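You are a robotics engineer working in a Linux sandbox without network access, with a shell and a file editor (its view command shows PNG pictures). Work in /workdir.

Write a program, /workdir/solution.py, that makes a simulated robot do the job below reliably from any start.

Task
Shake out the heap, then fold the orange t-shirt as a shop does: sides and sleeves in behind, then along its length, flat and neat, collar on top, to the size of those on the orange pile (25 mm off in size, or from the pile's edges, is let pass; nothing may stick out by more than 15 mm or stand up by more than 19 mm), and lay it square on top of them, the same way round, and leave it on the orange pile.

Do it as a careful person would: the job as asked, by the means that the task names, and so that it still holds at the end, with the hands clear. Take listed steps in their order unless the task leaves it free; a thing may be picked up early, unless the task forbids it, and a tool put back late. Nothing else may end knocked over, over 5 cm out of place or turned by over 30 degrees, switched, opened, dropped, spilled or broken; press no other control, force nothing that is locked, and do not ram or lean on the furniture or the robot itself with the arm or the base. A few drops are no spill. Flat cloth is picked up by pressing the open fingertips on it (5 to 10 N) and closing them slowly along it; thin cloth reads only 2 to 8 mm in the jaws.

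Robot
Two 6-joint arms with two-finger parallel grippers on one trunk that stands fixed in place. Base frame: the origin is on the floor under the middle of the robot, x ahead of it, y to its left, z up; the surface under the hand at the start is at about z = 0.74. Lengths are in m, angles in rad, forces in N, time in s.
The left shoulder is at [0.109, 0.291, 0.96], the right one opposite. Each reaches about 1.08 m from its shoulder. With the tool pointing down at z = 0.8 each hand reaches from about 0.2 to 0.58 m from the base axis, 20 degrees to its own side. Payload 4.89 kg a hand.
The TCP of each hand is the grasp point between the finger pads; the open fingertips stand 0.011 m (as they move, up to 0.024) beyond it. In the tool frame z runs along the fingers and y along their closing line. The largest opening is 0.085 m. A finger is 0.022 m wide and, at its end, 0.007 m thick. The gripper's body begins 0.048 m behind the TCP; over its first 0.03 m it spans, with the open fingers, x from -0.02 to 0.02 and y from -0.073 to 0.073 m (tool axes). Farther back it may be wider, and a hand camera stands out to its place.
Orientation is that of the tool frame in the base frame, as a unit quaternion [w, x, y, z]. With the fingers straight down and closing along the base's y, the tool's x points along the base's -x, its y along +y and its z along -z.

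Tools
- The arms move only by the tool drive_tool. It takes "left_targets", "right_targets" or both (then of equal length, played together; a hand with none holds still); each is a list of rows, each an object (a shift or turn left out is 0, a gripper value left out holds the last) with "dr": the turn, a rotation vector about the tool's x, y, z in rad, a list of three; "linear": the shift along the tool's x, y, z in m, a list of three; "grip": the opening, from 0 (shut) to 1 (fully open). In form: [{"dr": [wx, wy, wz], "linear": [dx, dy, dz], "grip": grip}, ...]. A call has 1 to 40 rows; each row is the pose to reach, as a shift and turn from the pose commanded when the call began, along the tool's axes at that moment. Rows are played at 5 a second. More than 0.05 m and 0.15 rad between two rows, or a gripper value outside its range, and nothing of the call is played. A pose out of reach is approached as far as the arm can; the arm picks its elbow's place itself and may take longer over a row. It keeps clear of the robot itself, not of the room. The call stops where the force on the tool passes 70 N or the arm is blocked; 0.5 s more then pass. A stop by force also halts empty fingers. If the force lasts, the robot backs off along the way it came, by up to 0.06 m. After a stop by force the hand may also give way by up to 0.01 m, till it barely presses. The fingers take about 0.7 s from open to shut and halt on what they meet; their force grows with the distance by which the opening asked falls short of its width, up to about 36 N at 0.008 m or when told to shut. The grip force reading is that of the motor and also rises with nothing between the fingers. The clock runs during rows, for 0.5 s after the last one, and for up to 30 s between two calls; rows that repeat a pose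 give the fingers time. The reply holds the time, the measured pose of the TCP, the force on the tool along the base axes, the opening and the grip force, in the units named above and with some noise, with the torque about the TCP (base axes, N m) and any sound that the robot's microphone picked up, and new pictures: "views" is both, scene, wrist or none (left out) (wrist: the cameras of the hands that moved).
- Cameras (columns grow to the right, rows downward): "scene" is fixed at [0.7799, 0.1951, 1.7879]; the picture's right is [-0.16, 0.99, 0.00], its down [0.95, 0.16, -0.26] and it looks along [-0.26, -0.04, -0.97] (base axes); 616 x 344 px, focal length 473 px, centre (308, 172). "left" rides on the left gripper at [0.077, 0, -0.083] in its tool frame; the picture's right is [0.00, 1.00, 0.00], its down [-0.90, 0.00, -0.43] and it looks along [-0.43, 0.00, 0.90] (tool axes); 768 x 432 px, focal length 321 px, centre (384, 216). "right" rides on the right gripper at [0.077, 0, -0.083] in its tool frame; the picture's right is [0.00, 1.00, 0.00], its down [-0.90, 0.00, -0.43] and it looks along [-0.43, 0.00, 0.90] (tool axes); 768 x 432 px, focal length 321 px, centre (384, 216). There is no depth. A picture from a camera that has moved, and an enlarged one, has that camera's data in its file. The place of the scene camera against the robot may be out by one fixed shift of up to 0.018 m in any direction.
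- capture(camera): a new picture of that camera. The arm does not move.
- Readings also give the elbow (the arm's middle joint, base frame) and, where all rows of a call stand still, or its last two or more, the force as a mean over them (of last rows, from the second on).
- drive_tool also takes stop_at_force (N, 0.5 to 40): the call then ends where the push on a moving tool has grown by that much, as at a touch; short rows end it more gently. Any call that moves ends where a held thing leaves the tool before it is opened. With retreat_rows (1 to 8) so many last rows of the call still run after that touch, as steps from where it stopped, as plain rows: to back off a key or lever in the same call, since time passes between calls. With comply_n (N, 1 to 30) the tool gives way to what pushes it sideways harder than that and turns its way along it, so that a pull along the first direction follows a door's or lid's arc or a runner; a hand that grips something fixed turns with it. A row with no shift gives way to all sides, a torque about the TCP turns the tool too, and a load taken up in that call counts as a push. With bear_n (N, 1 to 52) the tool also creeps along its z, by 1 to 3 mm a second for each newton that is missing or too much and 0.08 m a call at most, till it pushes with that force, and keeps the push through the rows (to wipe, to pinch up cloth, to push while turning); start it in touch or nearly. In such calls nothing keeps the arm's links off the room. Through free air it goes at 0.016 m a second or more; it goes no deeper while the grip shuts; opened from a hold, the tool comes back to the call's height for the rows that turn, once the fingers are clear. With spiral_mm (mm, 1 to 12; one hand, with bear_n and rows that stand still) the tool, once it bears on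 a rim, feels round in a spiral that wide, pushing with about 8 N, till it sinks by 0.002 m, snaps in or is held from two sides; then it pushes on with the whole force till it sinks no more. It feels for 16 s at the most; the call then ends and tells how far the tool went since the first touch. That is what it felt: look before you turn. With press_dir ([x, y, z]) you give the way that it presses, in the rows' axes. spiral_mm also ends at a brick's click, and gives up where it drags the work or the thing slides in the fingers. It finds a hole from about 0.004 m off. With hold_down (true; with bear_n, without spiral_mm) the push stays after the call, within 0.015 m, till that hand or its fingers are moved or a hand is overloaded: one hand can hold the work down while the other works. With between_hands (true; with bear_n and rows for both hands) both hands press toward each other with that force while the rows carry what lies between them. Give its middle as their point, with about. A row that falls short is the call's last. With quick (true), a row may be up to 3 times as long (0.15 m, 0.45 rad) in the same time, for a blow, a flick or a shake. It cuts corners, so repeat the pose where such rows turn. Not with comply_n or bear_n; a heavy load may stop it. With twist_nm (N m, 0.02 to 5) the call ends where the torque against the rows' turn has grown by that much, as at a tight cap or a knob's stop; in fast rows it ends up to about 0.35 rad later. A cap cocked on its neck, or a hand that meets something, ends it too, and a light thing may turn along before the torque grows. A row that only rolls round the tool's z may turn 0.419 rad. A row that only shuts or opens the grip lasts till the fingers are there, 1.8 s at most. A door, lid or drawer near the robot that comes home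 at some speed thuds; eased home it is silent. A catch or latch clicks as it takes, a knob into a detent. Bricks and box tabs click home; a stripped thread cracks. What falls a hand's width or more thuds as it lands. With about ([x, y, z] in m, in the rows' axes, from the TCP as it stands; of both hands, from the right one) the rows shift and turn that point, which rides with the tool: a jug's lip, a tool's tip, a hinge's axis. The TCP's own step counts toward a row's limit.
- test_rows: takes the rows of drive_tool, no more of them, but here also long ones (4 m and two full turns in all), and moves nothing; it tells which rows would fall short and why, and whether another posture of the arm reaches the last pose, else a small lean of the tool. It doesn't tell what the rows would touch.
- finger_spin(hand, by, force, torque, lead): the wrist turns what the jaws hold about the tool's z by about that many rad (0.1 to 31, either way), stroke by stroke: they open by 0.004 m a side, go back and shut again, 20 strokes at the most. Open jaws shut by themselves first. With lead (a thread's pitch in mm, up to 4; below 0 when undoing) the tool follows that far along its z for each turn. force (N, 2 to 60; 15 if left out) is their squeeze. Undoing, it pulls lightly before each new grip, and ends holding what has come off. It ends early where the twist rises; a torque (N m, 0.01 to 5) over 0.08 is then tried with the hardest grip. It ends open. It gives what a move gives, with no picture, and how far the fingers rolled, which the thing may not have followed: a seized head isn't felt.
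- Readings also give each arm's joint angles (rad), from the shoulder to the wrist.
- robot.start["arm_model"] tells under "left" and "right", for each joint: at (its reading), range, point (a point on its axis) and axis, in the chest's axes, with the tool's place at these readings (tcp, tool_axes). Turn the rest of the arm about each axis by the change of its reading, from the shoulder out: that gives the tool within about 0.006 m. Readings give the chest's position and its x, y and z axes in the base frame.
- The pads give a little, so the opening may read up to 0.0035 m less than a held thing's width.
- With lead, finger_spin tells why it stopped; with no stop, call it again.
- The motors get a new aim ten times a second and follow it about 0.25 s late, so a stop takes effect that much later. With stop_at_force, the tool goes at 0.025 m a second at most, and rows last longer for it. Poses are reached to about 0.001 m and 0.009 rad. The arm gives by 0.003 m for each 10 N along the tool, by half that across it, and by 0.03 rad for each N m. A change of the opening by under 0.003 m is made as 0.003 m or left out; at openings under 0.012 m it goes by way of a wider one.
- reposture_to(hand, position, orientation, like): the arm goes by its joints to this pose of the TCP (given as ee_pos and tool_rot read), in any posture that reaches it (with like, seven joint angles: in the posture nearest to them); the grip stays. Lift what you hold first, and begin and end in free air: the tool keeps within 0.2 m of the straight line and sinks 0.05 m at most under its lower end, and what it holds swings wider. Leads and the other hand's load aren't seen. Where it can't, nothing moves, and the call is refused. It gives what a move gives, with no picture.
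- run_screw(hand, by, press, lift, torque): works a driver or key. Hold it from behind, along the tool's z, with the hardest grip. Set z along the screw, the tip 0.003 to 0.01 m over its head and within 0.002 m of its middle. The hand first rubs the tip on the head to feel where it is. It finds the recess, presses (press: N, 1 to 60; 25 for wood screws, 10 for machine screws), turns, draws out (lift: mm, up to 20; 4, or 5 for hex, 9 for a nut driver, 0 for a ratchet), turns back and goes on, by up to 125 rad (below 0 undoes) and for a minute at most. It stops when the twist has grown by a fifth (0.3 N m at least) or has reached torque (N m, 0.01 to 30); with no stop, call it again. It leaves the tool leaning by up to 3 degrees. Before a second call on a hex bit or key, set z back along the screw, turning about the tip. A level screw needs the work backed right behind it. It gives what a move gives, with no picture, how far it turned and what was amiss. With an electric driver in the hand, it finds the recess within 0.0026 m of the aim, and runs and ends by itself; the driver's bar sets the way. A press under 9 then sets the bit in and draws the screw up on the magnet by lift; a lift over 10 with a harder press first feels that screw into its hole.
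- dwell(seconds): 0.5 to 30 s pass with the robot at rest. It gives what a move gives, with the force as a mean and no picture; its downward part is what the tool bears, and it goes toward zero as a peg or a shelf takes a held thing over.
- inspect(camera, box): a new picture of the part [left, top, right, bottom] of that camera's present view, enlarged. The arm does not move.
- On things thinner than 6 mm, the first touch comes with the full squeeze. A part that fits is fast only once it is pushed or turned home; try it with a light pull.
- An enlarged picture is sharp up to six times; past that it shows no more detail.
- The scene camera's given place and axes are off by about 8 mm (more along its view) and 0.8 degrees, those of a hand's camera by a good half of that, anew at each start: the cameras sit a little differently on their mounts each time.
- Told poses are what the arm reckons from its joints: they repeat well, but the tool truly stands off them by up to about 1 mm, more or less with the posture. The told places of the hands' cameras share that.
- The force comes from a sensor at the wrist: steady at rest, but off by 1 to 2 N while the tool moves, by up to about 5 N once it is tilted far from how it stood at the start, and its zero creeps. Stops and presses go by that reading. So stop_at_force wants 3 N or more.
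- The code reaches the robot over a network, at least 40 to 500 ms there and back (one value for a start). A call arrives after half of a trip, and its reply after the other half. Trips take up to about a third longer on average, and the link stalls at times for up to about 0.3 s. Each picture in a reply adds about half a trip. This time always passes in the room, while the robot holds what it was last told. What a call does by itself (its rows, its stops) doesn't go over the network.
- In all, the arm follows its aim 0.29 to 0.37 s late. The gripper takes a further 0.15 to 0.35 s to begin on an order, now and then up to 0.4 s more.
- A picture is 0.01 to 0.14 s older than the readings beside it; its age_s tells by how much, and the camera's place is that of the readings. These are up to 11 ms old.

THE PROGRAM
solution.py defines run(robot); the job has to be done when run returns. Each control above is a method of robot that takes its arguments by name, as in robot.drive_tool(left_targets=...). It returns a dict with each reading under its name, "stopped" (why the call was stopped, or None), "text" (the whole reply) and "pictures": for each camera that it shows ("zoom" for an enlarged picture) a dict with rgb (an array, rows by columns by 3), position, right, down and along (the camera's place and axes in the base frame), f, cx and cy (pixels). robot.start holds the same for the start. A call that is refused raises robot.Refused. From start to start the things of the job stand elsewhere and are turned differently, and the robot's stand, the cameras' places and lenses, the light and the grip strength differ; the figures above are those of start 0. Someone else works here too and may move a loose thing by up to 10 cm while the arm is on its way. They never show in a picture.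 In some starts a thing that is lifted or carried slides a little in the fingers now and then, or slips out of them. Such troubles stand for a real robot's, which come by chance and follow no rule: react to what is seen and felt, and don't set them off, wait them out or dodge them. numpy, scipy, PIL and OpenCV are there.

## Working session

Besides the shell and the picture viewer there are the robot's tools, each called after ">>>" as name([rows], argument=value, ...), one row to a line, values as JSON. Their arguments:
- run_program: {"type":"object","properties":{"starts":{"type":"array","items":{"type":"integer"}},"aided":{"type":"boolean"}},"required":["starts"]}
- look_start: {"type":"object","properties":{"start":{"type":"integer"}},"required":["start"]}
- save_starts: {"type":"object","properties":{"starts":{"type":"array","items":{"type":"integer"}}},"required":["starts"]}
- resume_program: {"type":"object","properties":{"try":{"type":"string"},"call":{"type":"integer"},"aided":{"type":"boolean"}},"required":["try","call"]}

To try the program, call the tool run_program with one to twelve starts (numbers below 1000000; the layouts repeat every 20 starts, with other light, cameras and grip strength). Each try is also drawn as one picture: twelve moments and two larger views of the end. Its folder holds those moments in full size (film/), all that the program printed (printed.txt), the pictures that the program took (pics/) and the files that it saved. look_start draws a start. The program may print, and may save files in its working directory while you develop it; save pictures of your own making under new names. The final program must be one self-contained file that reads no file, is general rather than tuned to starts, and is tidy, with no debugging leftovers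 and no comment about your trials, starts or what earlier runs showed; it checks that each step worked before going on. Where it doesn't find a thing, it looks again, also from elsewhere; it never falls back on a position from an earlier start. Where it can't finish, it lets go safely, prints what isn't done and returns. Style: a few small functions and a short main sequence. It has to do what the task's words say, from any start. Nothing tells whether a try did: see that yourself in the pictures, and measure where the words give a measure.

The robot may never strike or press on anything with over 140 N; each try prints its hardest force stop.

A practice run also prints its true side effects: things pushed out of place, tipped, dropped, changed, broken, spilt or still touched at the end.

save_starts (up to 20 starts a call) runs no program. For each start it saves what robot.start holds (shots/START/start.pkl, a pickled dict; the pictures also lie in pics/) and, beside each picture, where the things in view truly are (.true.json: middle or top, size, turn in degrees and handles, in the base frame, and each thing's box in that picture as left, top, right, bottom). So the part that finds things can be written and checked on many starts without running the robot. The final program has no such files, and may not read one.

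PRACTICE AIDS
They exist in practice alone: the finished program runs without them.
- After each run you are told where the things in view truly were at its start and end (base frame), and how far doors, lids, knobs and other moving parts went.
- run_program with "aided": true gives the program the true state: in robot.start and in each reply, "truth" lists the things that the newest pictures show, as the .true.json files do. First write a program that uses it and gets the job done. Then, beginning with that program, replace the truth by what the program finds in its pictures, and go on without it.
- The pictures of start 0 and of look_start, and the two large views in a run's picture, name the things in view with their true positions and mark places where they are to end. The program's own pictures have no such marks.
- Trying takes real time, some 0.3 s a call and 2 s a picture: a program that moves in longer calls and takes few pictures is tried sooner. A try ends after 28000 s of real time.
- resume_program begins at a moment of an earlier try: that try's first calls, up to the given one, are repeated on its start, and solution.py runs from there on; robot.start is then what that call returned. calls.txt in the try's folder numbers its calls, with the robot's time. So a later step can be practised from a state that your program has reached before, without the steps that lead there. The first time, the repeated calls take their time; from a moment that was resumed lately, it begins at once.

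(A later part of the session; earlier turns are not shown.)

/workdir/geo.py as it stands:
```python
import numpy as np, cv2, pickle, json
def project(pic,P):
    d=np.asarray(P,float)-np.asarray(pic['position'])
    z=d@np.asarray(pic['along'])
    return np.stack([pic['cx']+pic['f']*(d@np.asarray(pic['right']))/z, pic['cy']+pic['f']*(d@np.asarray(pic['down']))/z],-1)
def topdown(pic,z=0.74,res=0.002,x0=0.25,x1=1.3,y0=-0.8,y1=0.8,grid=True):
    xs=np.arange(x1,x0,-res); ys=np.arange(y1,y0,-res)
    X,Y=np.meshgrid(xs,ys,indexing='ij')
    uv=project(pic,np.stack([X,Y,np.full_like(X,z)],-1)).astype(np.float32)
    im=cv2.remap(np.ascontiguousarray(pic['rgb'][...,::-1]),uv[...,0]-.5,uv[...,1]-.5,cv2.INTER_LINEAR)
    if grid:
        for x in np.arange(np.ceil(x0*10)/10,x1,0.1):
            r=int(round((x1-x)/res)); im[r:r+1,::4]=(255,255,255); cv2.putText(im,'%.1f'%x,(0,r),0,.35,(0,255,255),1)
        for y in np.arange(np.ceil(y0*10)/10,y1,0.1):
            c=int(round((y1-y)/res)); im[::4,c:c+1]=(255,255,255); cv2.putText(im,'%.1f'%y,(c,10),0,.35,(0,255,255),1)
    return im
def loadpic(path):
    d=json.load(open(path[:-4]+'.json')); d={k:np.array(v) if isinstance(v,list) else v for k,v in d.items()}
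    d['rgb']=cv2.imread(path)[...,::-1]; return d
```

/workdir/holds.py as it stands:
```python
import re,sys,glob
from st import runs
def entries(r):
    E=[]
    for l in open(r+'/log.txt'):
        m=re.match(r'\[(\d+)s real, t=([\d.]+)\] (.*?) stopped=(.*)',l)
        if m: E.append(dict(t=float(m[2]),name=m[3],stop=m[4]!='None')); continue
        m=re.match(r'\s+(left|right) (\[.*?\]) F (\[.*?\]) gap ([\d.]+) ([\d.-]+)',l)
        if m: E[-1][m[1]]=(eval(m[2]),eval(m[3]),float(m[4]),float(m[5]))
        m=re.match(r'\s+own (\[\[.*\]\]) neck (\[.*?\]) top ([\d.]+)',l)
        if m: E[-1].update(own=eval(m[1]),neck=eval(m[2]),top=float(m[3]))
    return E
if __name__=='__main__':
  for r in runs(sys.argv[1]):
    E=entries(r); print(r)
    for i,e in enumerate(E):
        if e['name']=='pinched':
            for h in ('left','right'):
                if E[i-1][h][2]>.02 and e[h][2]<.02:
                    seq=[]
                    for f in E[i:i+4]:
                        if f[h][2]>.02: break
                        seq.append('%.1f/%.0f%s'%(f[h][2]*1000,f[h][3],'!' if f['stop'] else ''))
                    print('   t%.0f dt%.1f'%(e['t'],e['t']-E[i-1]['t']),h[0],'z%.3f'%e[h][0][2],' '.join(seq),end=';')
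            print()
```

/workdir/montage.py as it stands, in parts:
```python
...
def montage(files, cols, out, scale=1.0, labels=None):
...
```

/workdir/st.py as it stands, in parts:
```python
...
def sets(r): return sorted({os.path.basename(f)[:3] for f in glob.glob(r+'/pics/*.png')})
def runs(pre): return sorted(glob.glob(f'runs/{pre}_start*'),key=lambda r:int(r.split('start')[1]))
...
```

View /workdir/runs/006_start15/film.png

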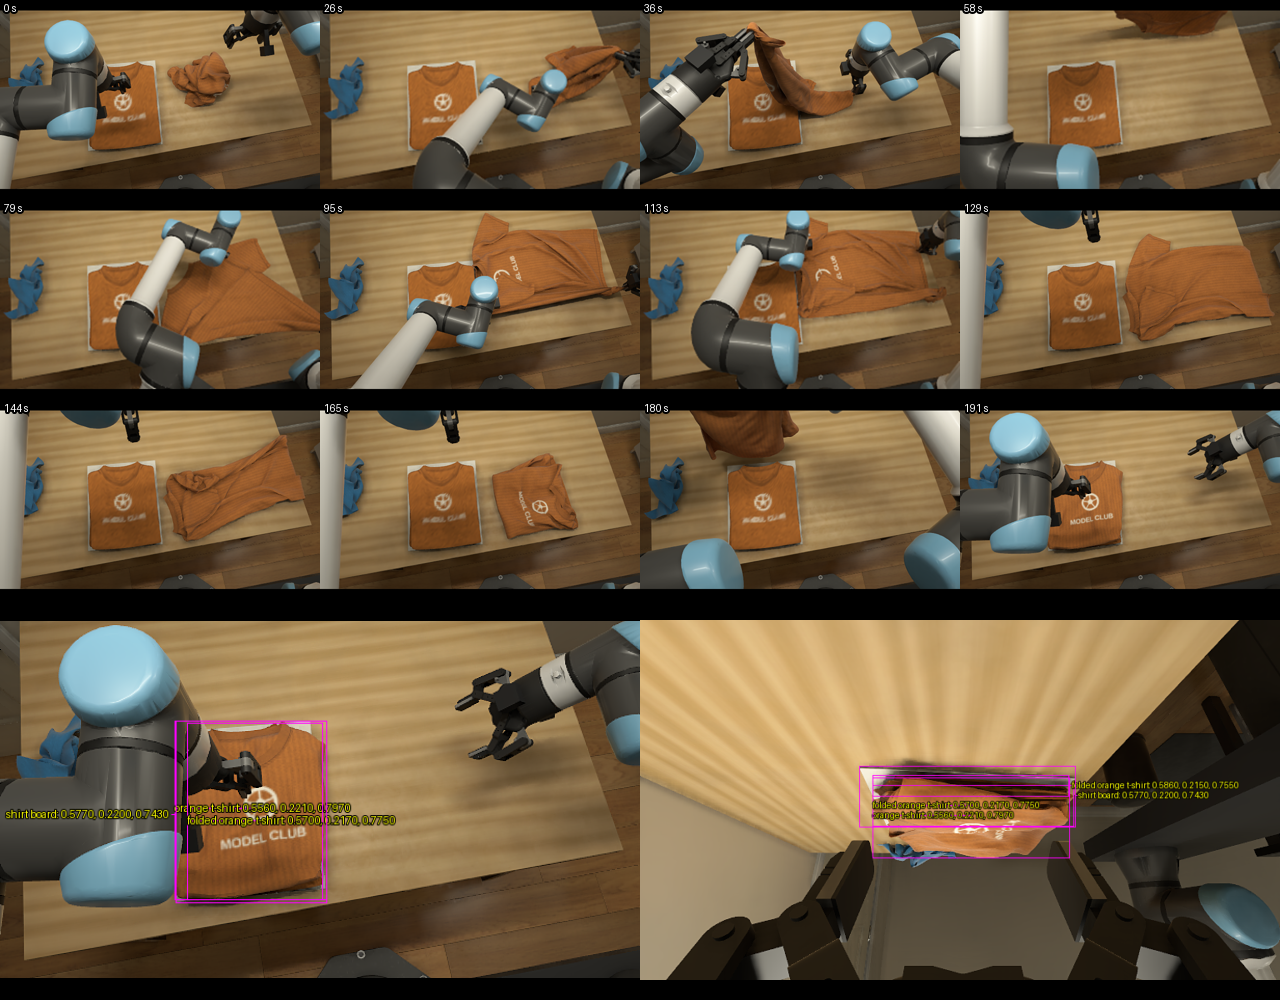

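```bash
cd /workdir; cat montage.py; cat mock.py mk.py; for r in runs/006_*; do echo $r $(head -1 $r/log.txt) $(tail -1 $r/log.txt | cut -c1-200); done
```

```text
import sys, cv2, numpy as np
def montage(files, cols, out, scale=1.0, labels=None):
    ims=[]
    for i,f in enumerate(files):
        im=cv2.imread(f) if isinstance(f,str) else f.copy()
        if scale!=1: im=cv2.resize(im,None,fx=scale,fy=scale,interpolation=cv2.INTER_AREA if scale<1 else cv2.INTER_CUBIC)
        cv2.putText(im,str(labels[i] if labels else i),(4,16),0,0.5,(0,255,255),1)
        ims.append(im)
    h=max(i.shape[0] for i in ims); w=max(i.shape[1] for i in ims)
    rows=(len(ims)+cols-1)//cols
    M=np.zeros((rows*h,cols*w,3),np.uint8)
    for k,im in enumerate(ims):
        M[k//cols*h:k//cols*h+im.shape[0],k%cols*w:k%cols*w+im.shape[1]]=im
    cv2.imwrite(out,M)
import pickle, numpy as np, json, copy
from kin import *
from geo import loadpic
class Mock:
    class Refused(Exception): pass
    def __init__(s,n=0):
        s.start=pickle.load(open(f'shots/{n}/start.pkl','rb')); s.start['truth']=json.load(open(f'shots/{n}/pics/000_scene.true.json'))['things']
        s.st=copy.deepcopy(s.start); s.q={h:np.array(s.start[h+'_joint angles'])[J] for h in K}; s.n=0
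    def pics(s):
        P=copy.deepcopy(s.start['pictures'])
        for h in K:
            p,R,_,_=K[h].fk(s.q[h]); P[h].update(position=p+R@[.077,0,-.083],right=R[:,1],down=R@[-.9,0,-.43],along=R@[-.43,0,.9]); P[h]['rgb'][150:330,300:450]=(180,100,50)
        return P
    def capture(s,camera): return {'pictures':s.pics(),'truth':s.st['truth'],'stopped':None}
    def drive_tool(s,views='none',quick=False,**kw):
        s.n+=1
        for h in K:
            rows=kw.get(h+'_targets')
            if not rows: continue
            assert len(rows)<=40
            p0,R0,_,_=K[h].fk(s.q[h]); lp=np.zeros(3); lr=Rot.identity(); worst=0;dq=0
            for r in rows:
                l=np.array(r['linear']); d=Rot.from_rotvec(r['dr']); m=3 if quick else 1
                assert np.linalg.norm(l-lp)<=.05*m+1e-9 and (lr.inv()*d).magnitude()<=.15*m+1e-9,(h,l-lp,(lr.inv()*d).magnitude())
                lp,lr=l,d; q,e=K[h].ik(p0+R0@l,R0@d.as_matrix(),s.q[h]); worst=max(worst,e); dq=max(dq,np.abs(q-s.q[h]).max()); s.q[h]=q
            p,R,_,_=K[h].fk(s.q[h]); s.st[h+'_ee_pos']=list(np.round(p,4)); x,y,z,w=Rot.from_matrix(R).as_quat(); s.st[h+'_tool_rot']=[w,x,y,z]
            if worst>.002 or dq>.5: print('call',s.n,h,'short %.3f dq %.2f'%(worst,dq),np.round(p,2),np.round(s.q[h],2))
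            n=len(rows)
        s.st['t']+=n*.2+.5; s.st['pictures']=s.pics(); return copy.deepcopy(s.st)
if __name__=='__main__':
    import solution
    m=Mock(0); m.st['truth'][1]['own_corners']=[[.4,-.1,.74],[.7,-.4,.74],[.8,-.1,.74],[.4,-.4,.74]]; solution.run(m); print(m.st['t'],m.n)
from mock import *
import solution,os
solution.MOCK=True
for n,hem in ((4,1),(7,0),(15,1),(9,0),(16,0)):
    if os.path.exists('log.txt'): os.remove('log.txt')
    solution.hanging_tip=lambda pic,top,thr: top-[0,0,.73 if top[2]>1.5 else .42]
    solution.table_tip=lambda pic,near,away,thr:(np.r_[near,.74],np.r_[near,.74])
    m=Mock(n); m.mock=hem; solution.run(m); print(n,round(m.st['t']),m.n,[l.strip() for l in open('log.txt') if 'variant' in l or 'bad' in l])
runs/006_start11 variant 1 own [[0.527, -0.021, 0.756], [0.804, 0.145, 0.742], [0.547, 0.302, 0.786], [0.706, 0.157, 0.741]] neck [0.418, 0.281, 0.787] top 0.849 open 0.29
runs/006_start13 variant 0 own [[0.718, 0.219, 0.799], [0.684, 0.125, 0.742], [0.546, 0.143, 0.792], [0.546, 0.397, 0.805]] neck [0.647, 0.277, 0.823] top 0.867 open 0.25
runs/006_start15 variant 1 own [[0.669, 0.377, 0.742], [0.694, 0.169, 0.792], [0.643, 0.155, 0.794], [0.606, 0.301, 0.79]] neck [0.728, 0.194, 0.787] top 0.828 open 0.31
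runs/006_start16 variant 0 own [[0.631, 0.555, 0.753], [0.379, 0.589, 0.742], [0.508, 0.334, 0.817], [0.53, 0.229, 0.786]] neck [0.581, 0.225, 0.798] top 0.835 open 0.3
runs/006_start17 variant 0 own [[0.743, 0.428, 0.742], [0.556, 0.437, 0.806], [0.655, 0.345, 0.797], [0.605, 0.458, 0.741]] neck [0.504, 0.317, 0.799] top 0.872 open 0.18
runs/006_start24 variant 1 own [[0.681, 0.459, 0.787], [0.703, 0.299, 0.792], [0.685, 0.202, 0.795], [0.564, 0.512, 0.741]] neck [0.74, 0.36, 0.787] top 0.837 open 0.34
runs/006_start27 variant 0 own [[0.642, 0.158, 0.742], [0.767, 0.216, 0.757], [0.53, 0.325, 0.789], [0.582, 0.309, 0.786]] neck [0.611, 0.25, 0.841] top 0.884 open 0.18
runs/006_start31 variant 1 right [0.5643, -0.093, 0.9516] F [-0.8, 0.5, 0.0] gap 0.0852 0.0
runs/006_start33 variant 0 own [[0.734, 0.244, 0.796], [0.69, 0.133, 0.751], [0.528, 0.25, 0.79], [0.576, 0.341, 0.808]] neck [0.721, 0.28, 0.796] top 0.85 open 0.24
runs/006_start4 variant 0 own [[0.748, 0.339, 0.787], [0.683, 0.246, 0.789], [0.618, 0.205, 0.803], [0.43, 0.502, 0.756]] neck [0.66, 0.317, 0.82] top 0.868 open 0.32
runs/006_start44 variant 1 right [0.5861, -0.1164, 0.9505] F [0.1, 2.7, -3.9] gap 0.0848 0.1
runs/006_start7 variant 1
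```

View /workdir/runs/006_start33/film.png

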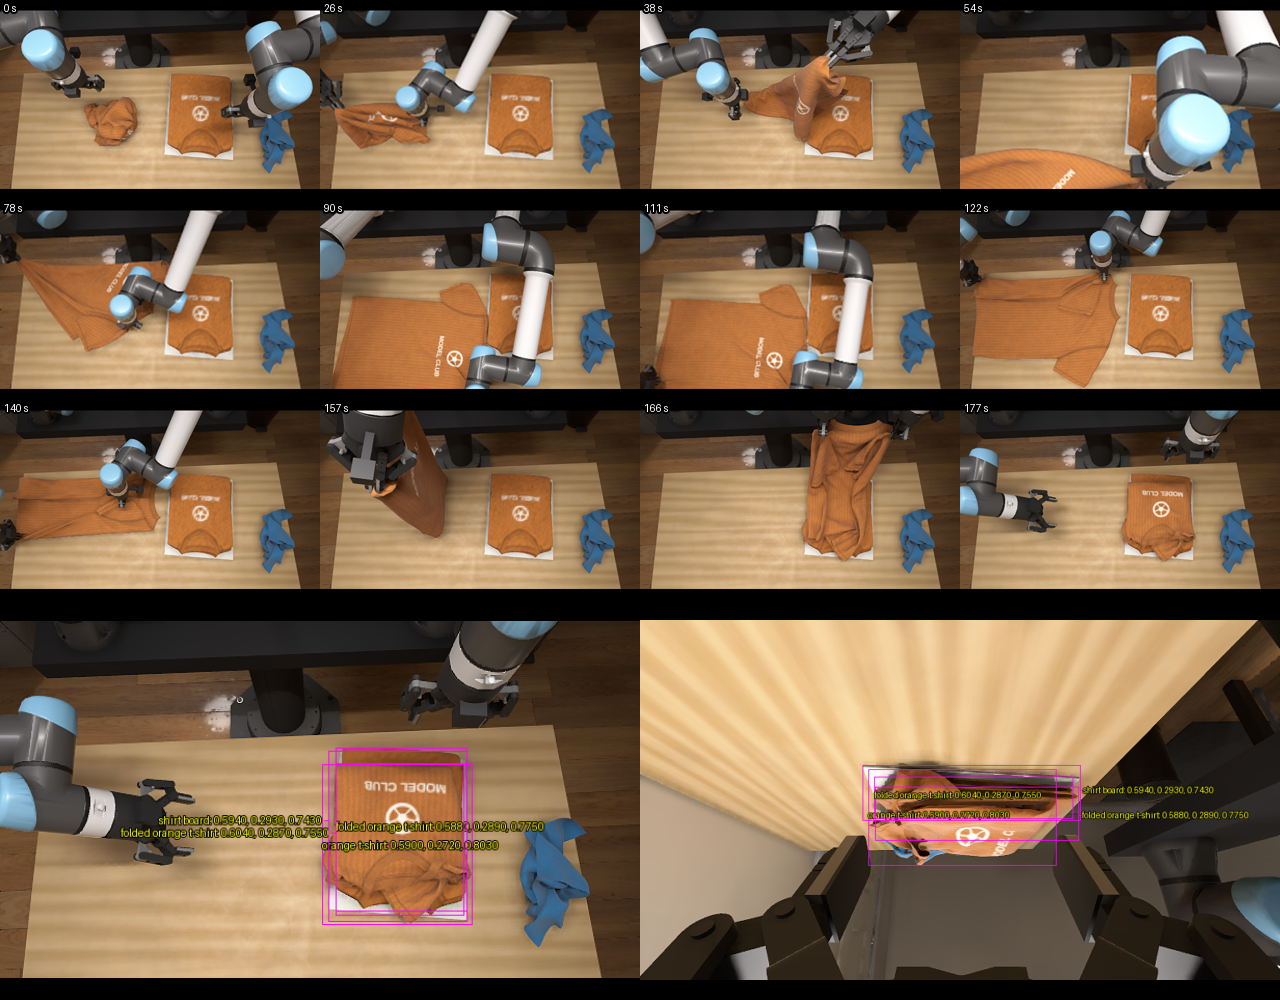

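```bash
cd /workdir; python - <<'E'
from holds import *
for r in runs('006'):
    E=entries(r)
    print(r[-8:], ' | '.join('%s %.3f'%(e['name'][:8],e['top']) for e in E if 'top' in e and e['name'] in('looked','end')))
E
cat shots/4/pics/000_scene.true.json | python -c "
import json,sys
d=json.load(sys.stdin)
for t in d['things']: print(t)
print({k:v for k,v in d.items() if k!='things'})"
```

```text
6_start4 looked 0.824 | looked 0.771 | looked 0.772 | looked 0.772 | end 0.868
6_start7 looked 0.834
_start11 looked 0.836 | looked 0.781 | looked 0.803 | looked 0.800 | looked 0.849 | end 0.849
_start13 looked 0.829 | looked 0.792 | looked 0.787 | looked 0.787 | end 0.867
_start15 looked 0.836 | looked 0.795 | looked 0.782 | looked 0.794 | looked 0.797 | end 0.828
_start16 looked 0.837 | looked 0.777 | looked 0.812 | looked 0.808 | end 0.835
_start17 looked 0.835 | looked 0.783 | looked 0.806 | looked 0.802 | end 0.872
_start24 looked 0.832 | looked 0.771 | looked 0.775 | looked 0.775 | looked 0.788 | end 0.837
_start27 looked 0.834 | looked 0.777 | looked 0.778 | looked 0.796 | end 0.884
_start31 looked 0.837 | looked 0.776 | looked 0.071 | looked 0.071 | looked 0.071
_start33 looked 0.824 | looked 0.793 | looked 0.769 | looked 0.772 | end 0.850
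_start44 looked 0.830 | looked 0.773 | looked 0.072 | looked 0.072 | looked 0.072
{'name': 'orange pile', 'top': [0.579, 0.306, 0.79], 'size': [0.32, 0.4], 'yaw': -80.0}
{'name': 'orange t-shirt', 'centre': [0.6, -0.087, 0.784], 'corners': [[0.51, -0.016, 0.743], [0.534, -0.232, 0.747], [0.708, -0.159, 0.75], [0.663, -0.012, 0.802]], 'top_z': 0.884, 'own_corners': [[0.506, -0.095, 0.743], [0.61, -0.069, 0.742], [0.519, -0.212, 0.752], [0.531, -0.028, 0.741]], 'lies_open': 0.12, 'neck': [0.709, -0.119, 0.744], 'box': [160, 160, 262, 256]}
{'name': 'folded orange t-shirt', 'centre': [0.573, 0.301, 0.775], 'size': [0.286, 0.372, 0.02], 'yaw': -79.0, 'tilt': 0, 'foot_top_z': [0.766, 0.785], 'box': [330, 149, 473, 317]}
{'name': 'folded orange t-shirt', 'centre': [0.586, 0.315, 0.755], 'size': [0.286, 0.372, 0.02], 'yaw': -81.0, 'tilt': 0, 'foot_top_z': [0.742, 0.768], 'box': [331, 161, 470, 323]}
{'name': 'shirt board', 'centre': [0.579, 0.306, 0.743], 'size': [0.3, 0.37, 0.006], 'yaw': -80.0, 'tilt': 0, 'foot_top_z': [0.74, 0.746], 'box': [325, 154, 476, 327]}
{'name': 'polishing cloth', 'centre': [0.715, 0.607, 0.759], 'corners': [[0.61, 0.571, 0.751], [0.829, 0.543, 0.744], [0.86, 0.567, 0.741], [0.621, 0.708, 0.758]], 'top_z': 0.801, 'own_corners': [[0.86, 0.567, 0.741], [0.738, 0.556, 0.741], [0.621, 0.708, 0.758], [0.713, 0.57, 0.782]], 'lies_open': 0.23, 'box': [509, 267, 594, 344]}
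{'time_s': 0.0}
```

```bash
cd /workdir; python st.py 006 20 left,right v/a.png; python - <<'E'
import cv2
im=cv2.imread('/workdir/v/a.png'); print(im.shape)
E
```

```text
(1200, 1840, 3)
```

View /workdir/v/a.png

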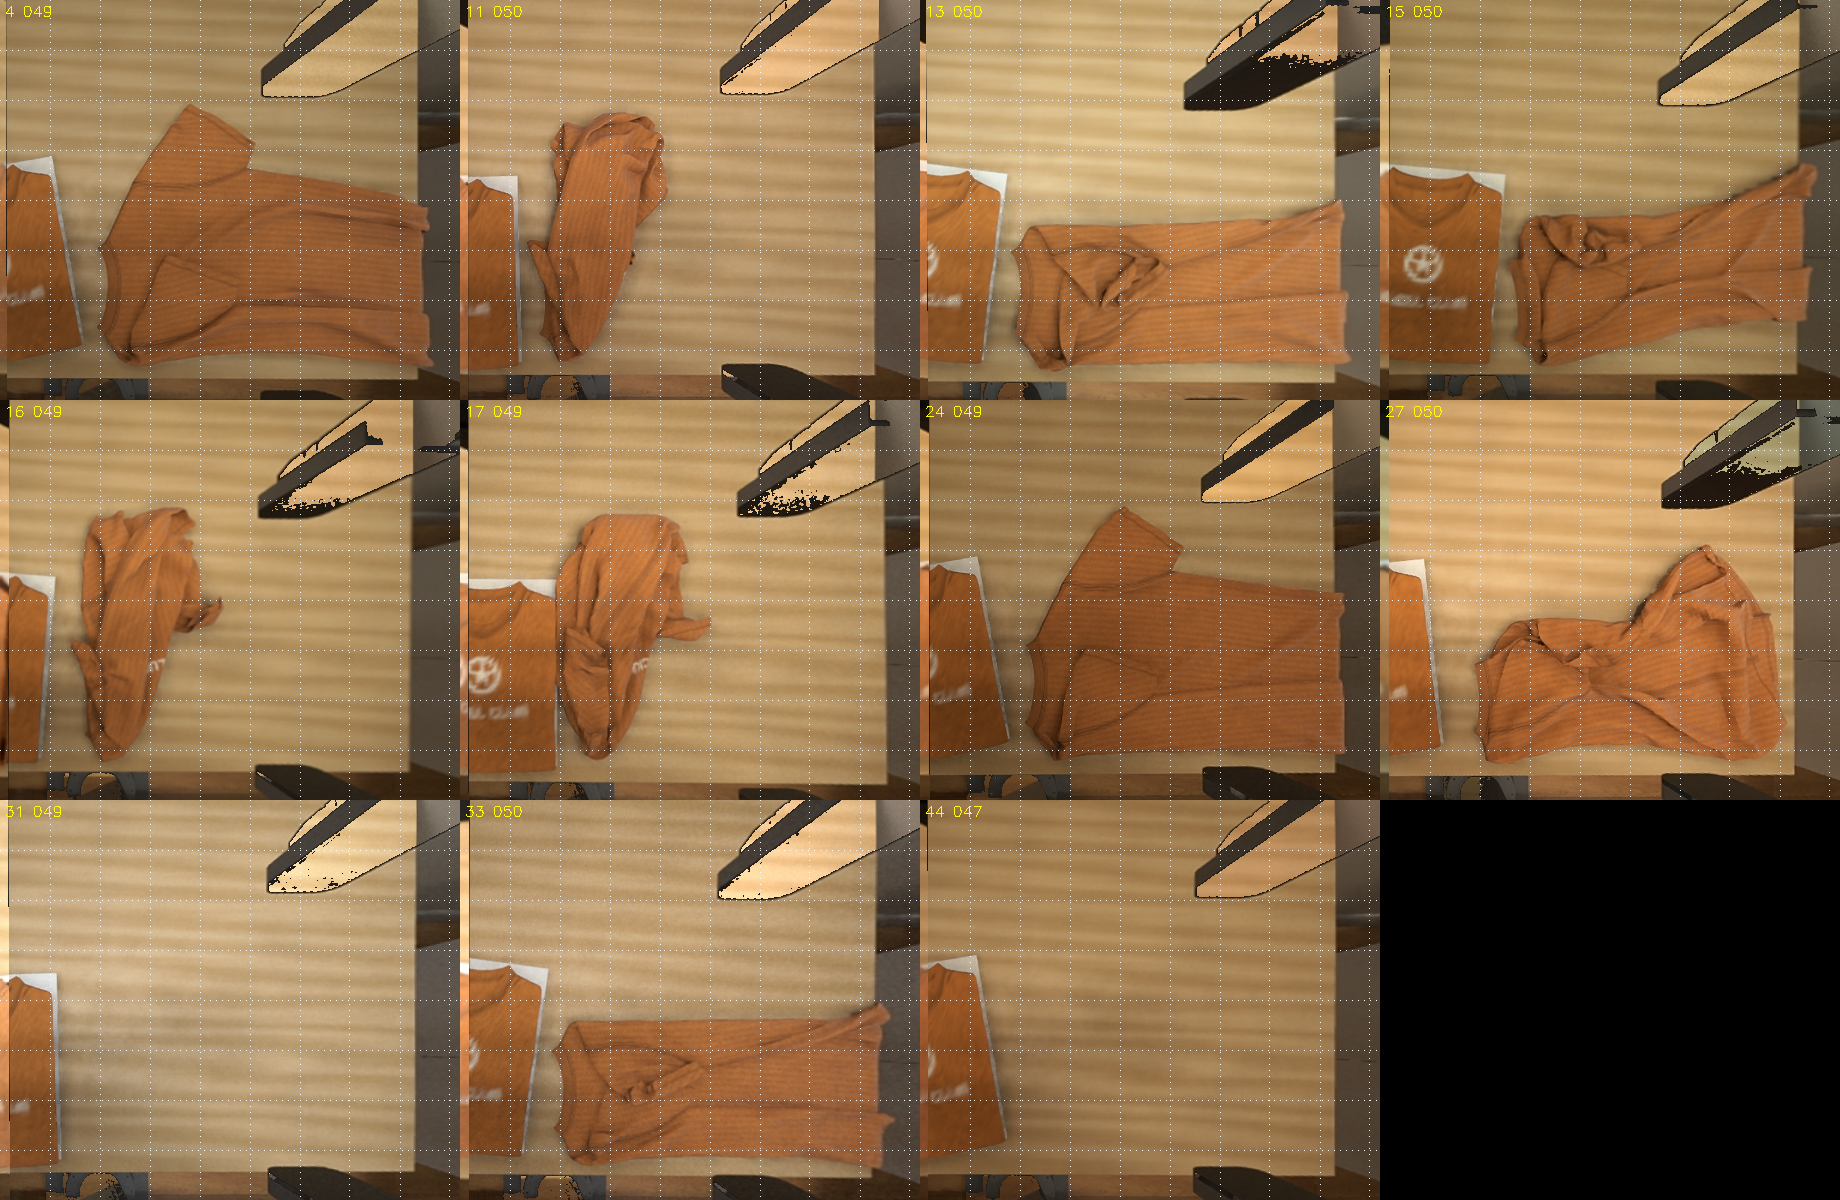

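```bash
cd /workdir; ls runs/002_start0; grep -h real runs/002_start0/printed.txt runs/002_start0/log.txt 2>/dev/null | head -20; for r in runs/006_start15 runs/006_start7 runs/005_start4 runs/003_start0; do echo $r; grep real $r/log.txt | awk 'NR%5==1' | cut -c1-60; done
```

```text
calls.txt
film
film.png
pics
printed.txt
solution.py
[0s real, t=0.0] start stopped=None
[3s real, t=1.4] above stopped=None
[95s real, t=8.4] down stopped=None
[169s real, t=11.5] shut stopped=None
[232s real, t=14.9] up stopped=None
[301s real, t=19.0] up2 stopped=None
runs/006_start15
[127s real, t=6.7] down stopped=None
[495s real, t=28.0] swap stopped=None
[878s real, t=50.9] hanging stopped=None
[1478s real, t=83.8] hanging stopped=None
[1937s real, t=116.0] hanging stopped=None
[2218s real, t=139.2] folded B stopped=None
[2446s real, t=159.6] folded along stopped=None
[2653s real, t=180.4] over pile stopped=None
runs/006_start7
[195s real, t=9.2] down stopped=None
[553s real, t=29.4] swap stopped=None
[866s real, t=46.9] hanging stopped=None
[1309s real, t=74.6] hanging stopped=stopped in row 3 (left 
runs/005_start4
[144s real, t=6.1] down stopped=None
[520s real, t=26.9] swap stopped=None
[870s real, t=46.8] hanging stopped=None
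runs/003_start0grep: runs/003_start0/log.txt: No such file or directory
```

```bash
cd /workdir; which gcc cc g++ clang tcc; python -c "import numba" ; python -c "import mujoco"; ls runs/006_start33/pics/*.png | tail -18 | tr '\n' ' '; python - <<'E'
from montage import *
import glob
fs=sorted(glob.glob('runs/006_start33/pics/*.png'))[-18:]
ims=[cv2.resize(cv2.imread(f),(616,346),interpolation=cv2.INTER_AREA) for f in fs if 'scene' in f]
fs2=sorted(glob.glob('runs/006_start15/pics/*scene.png'))[-9:]
ims+=[cv2.resize(cv2.imread(f),(616,346)) for f in fs2]
montage(ims,3,'v/a.png',labels=[f[-13:] for f in fs if 'scene' in f]+[f[-13:] for f in fs2])
E
```

```text
runs/006_start33/pics/050_scene.png runs/006_start33/pics/053_left.png runs/006_start33/pics/053_right.png runs/006_start33/pics/055_left.png runs/006_start33/pics/055_right.png runs/006_start33/pics/055_scene.png runs/006_start33/pics/056_left.png runs/006_start33/pics/056_right.png runs/006_start33/pics/056_scene.png runs/006_start33/pics/057_left.png runs/006_start33/pics/057_right.png runs/006_start33/pics/057_scene.png runs/006_start33/pics/058_left.png runs/006_start33/pics/058_right.png runs/006_start33/pics/058_scene.png runs/006_start33/pics/060_left.png runs/006_start33/pics/060_right.png runs/006_start33/pics/060_scene.png which: no gcc in (/usr/local/sbin:/usr/local/bin:/usr/sbin:/usr/bin:/sbin:/bin)
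which: no cc in (/usr/local/sbin:/usr/local/bin:/usr/sbin:/usr/bin:/sbin:/bin)
which: no g++ in (/usr/local/sbin:/usr/local/bin:/usr/sbin:/usr/bin:/sbin:/bin)
which: no clang in (/usr/local/sbin:/usr/local/bin:/usr/sbin:/usr/bin:/sbin:/bin)
which: no tcc in (/usr/local/sbin:/usr/local/bin:/usr/sbin:/usr/bin:/sbin:/bin)
Traceback (most recent call last):
  File "<string>", line 1, in <module>
    import numba
ModuleNotFoundError: No module named 'numba'
```

View /workdir/v/a.png

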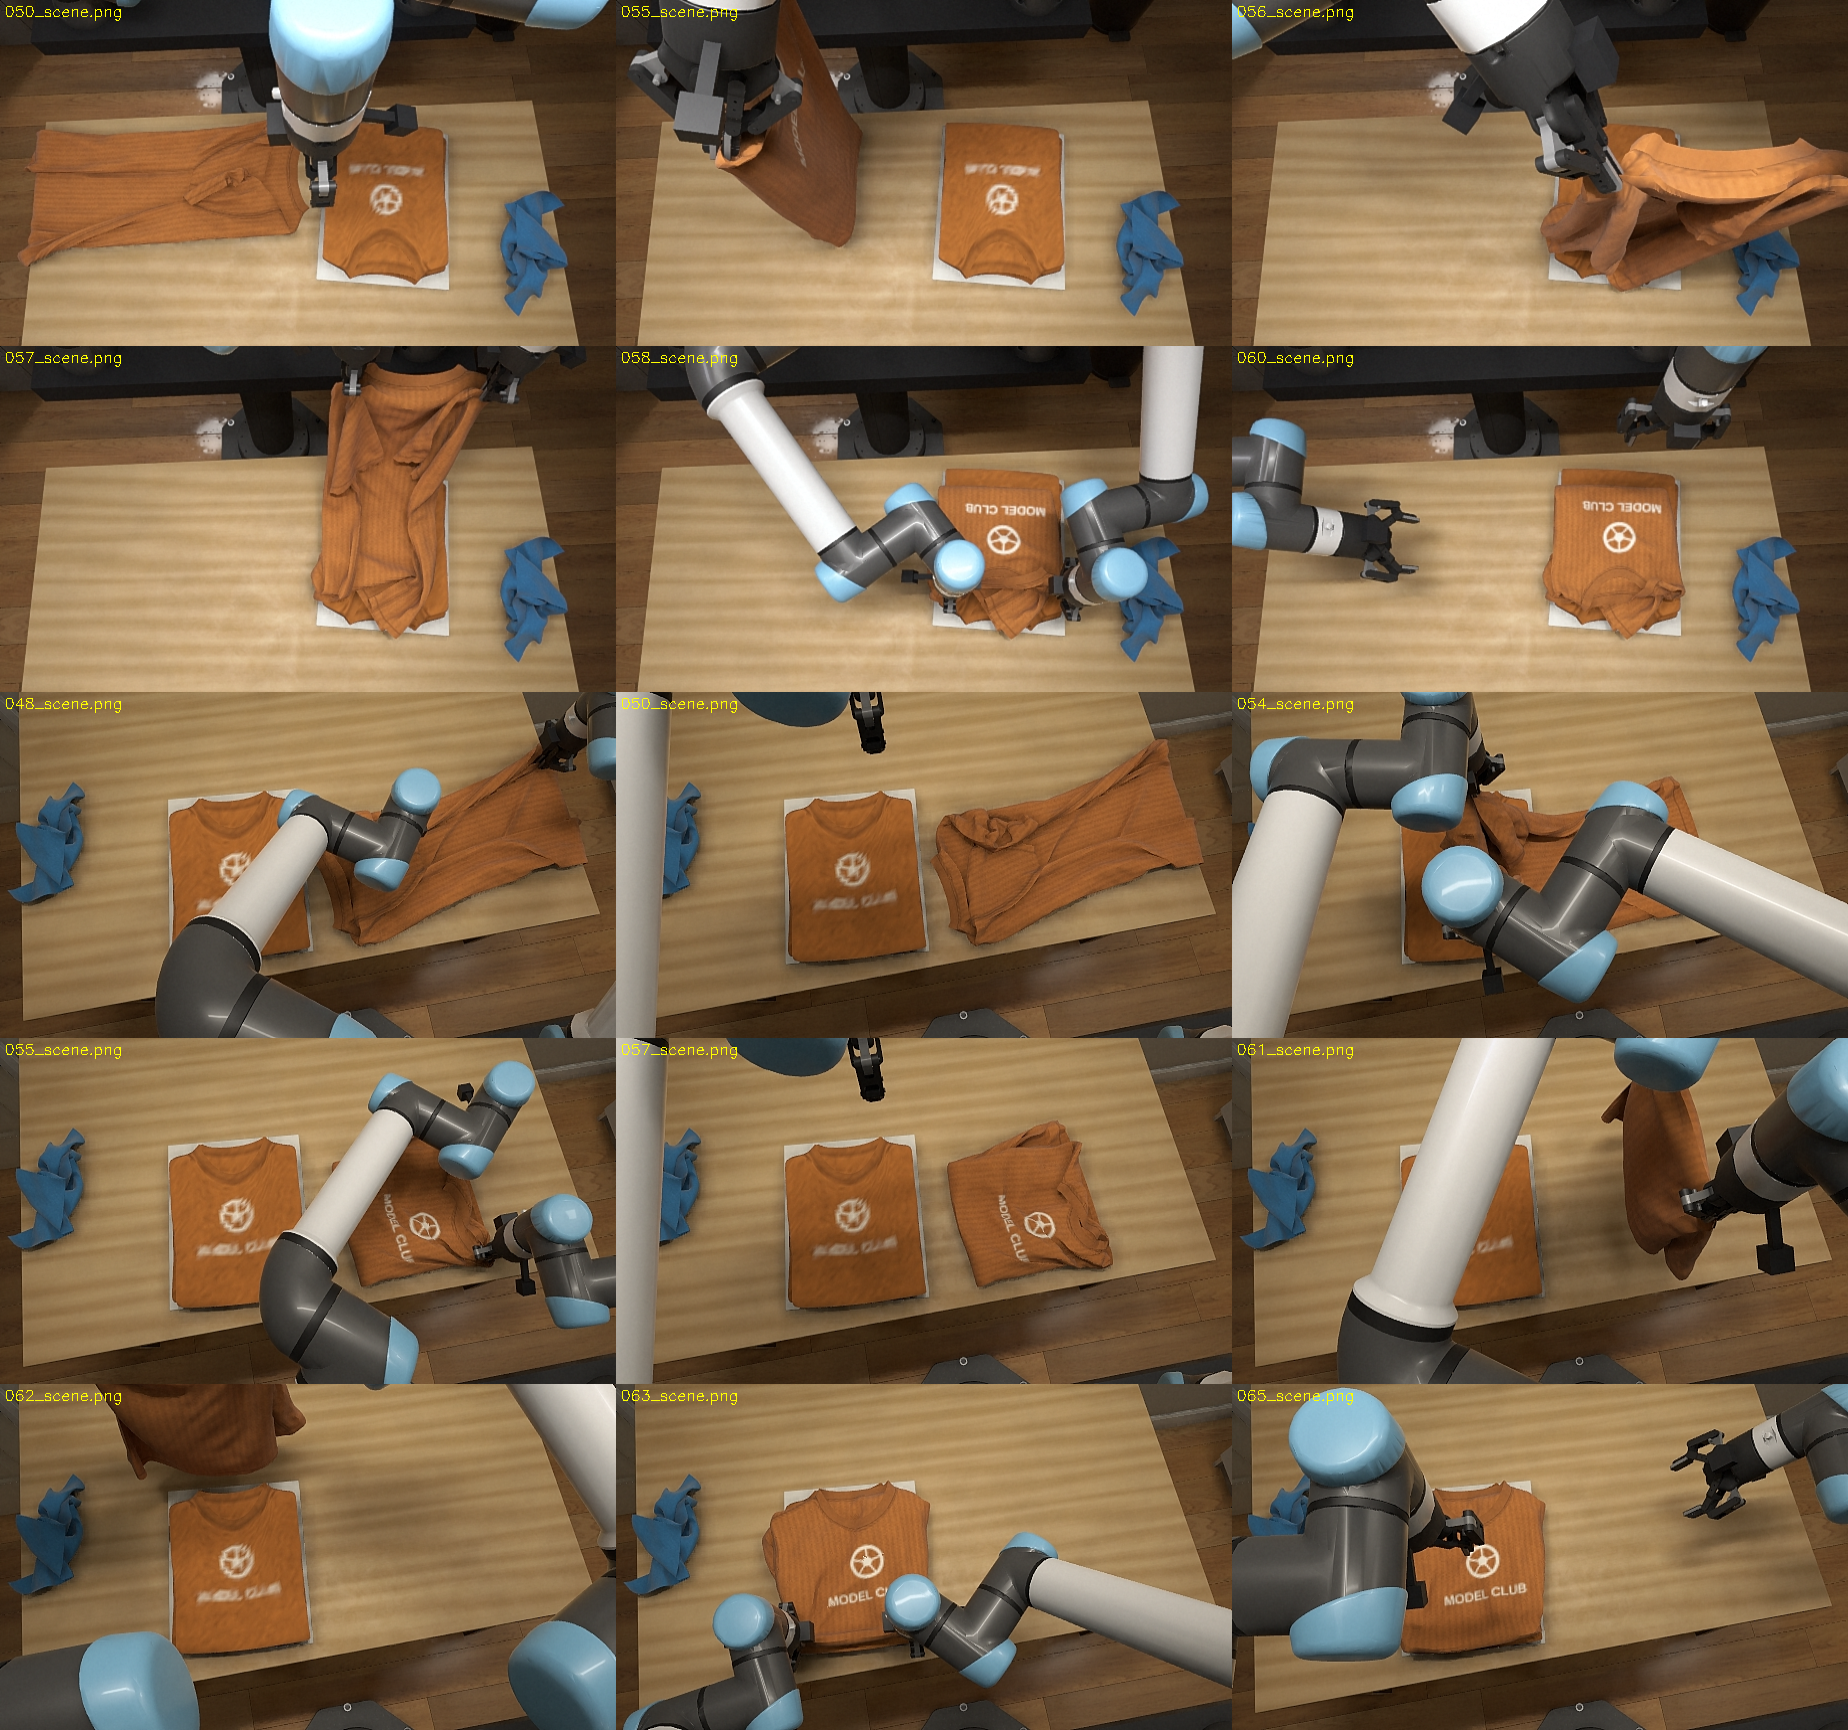

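```bash
cd /workdir; python st.py 006 9 left v/a.png; python st.py 006 13 left,right v/b.png; python - <<'E'
import cv2
for f in 'ab':
    im=cv2.imread(f'v/{f}.png'); cv2.imwrite(f'v/{f}.png',cv2.resize(im,None,fx=.8,fy=.8,interpolation=cv2.INTER_AREA))
E
```

```text
(no output)
```

View /workdir/v/a.png

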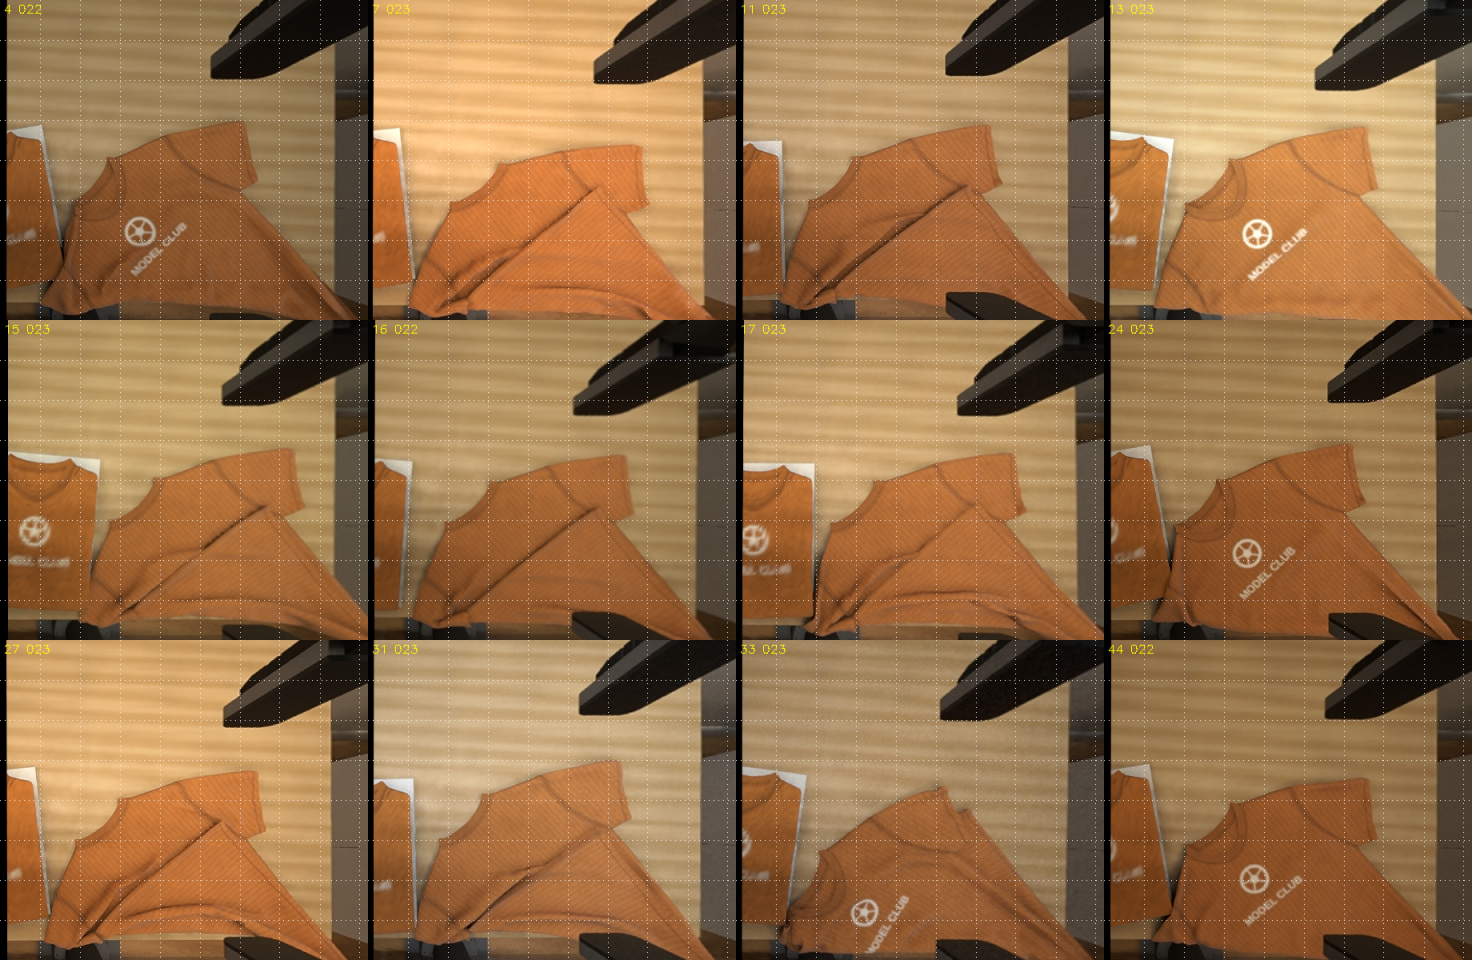

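View /workdir/v/b.png

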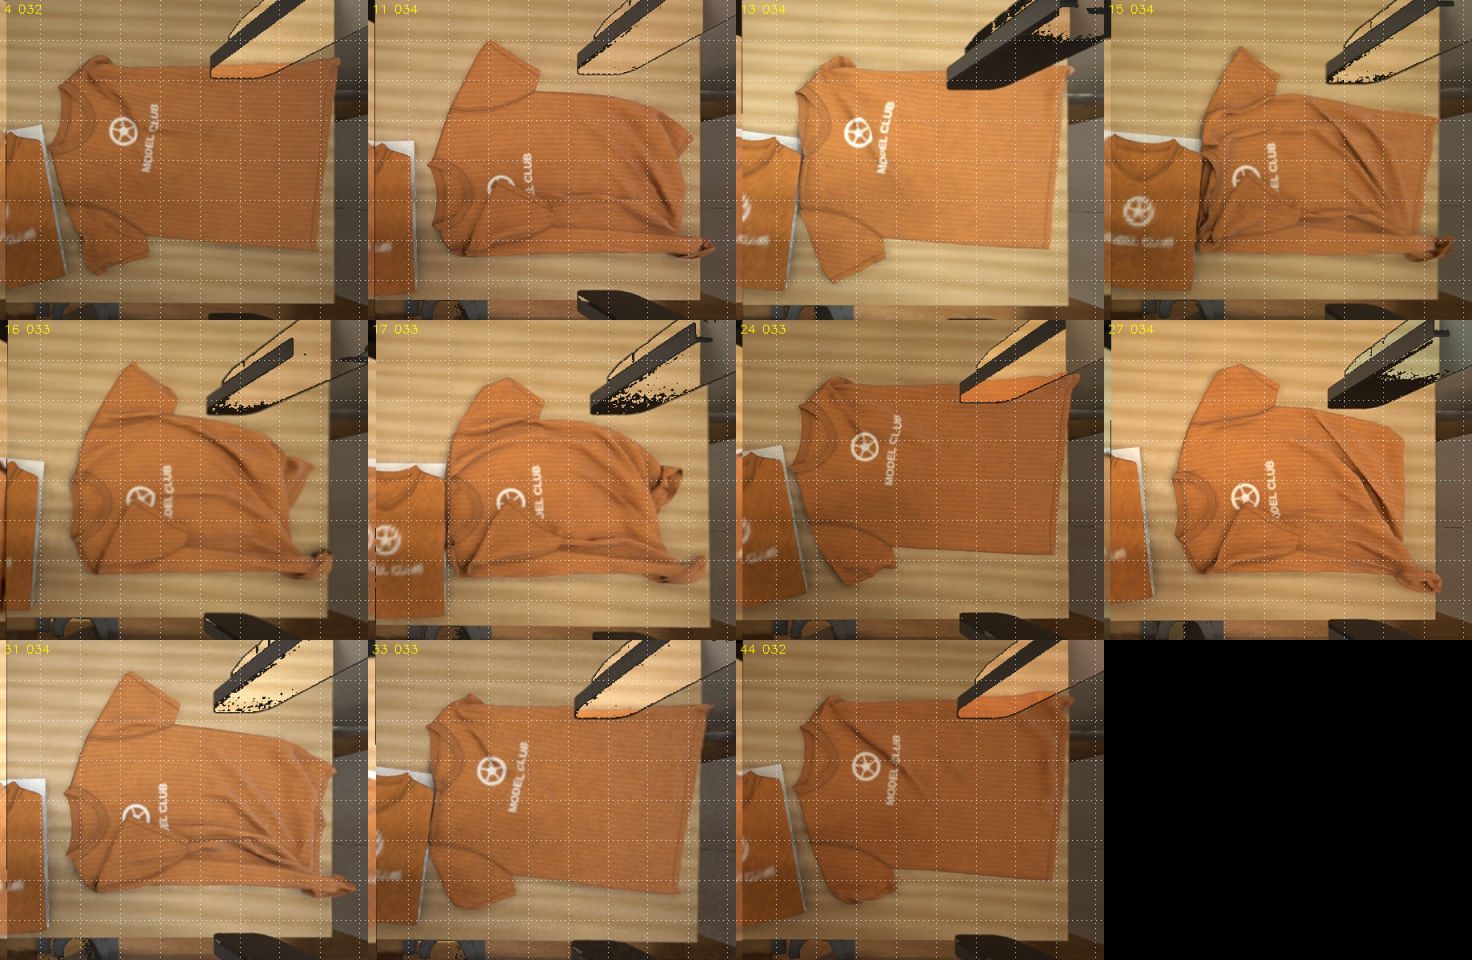

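```bash
cd /workdir; python - <<'E'
from st import *
ims=[];lab=[]
for s in (4,13,33,11,15):
    r=f'runs/006_start{s}'; S=sets(r)
    for k,c in ((7,'left'),(7,'right'),(8,'left'),(8,'right')):
        ims.append(cv2.resize(cv2.imread(f'{r}/pics/{S[k]}_{c}.png'),(420,236),interpolation=cv2.INTER_AREA)); lab.append(f'{s} {k} {c}')
montage(ims,4,'v/a.png',labels=lab)
E
python -c "import mujoco; print(mujoco.__version__)"
```

```text
3.10.0
```

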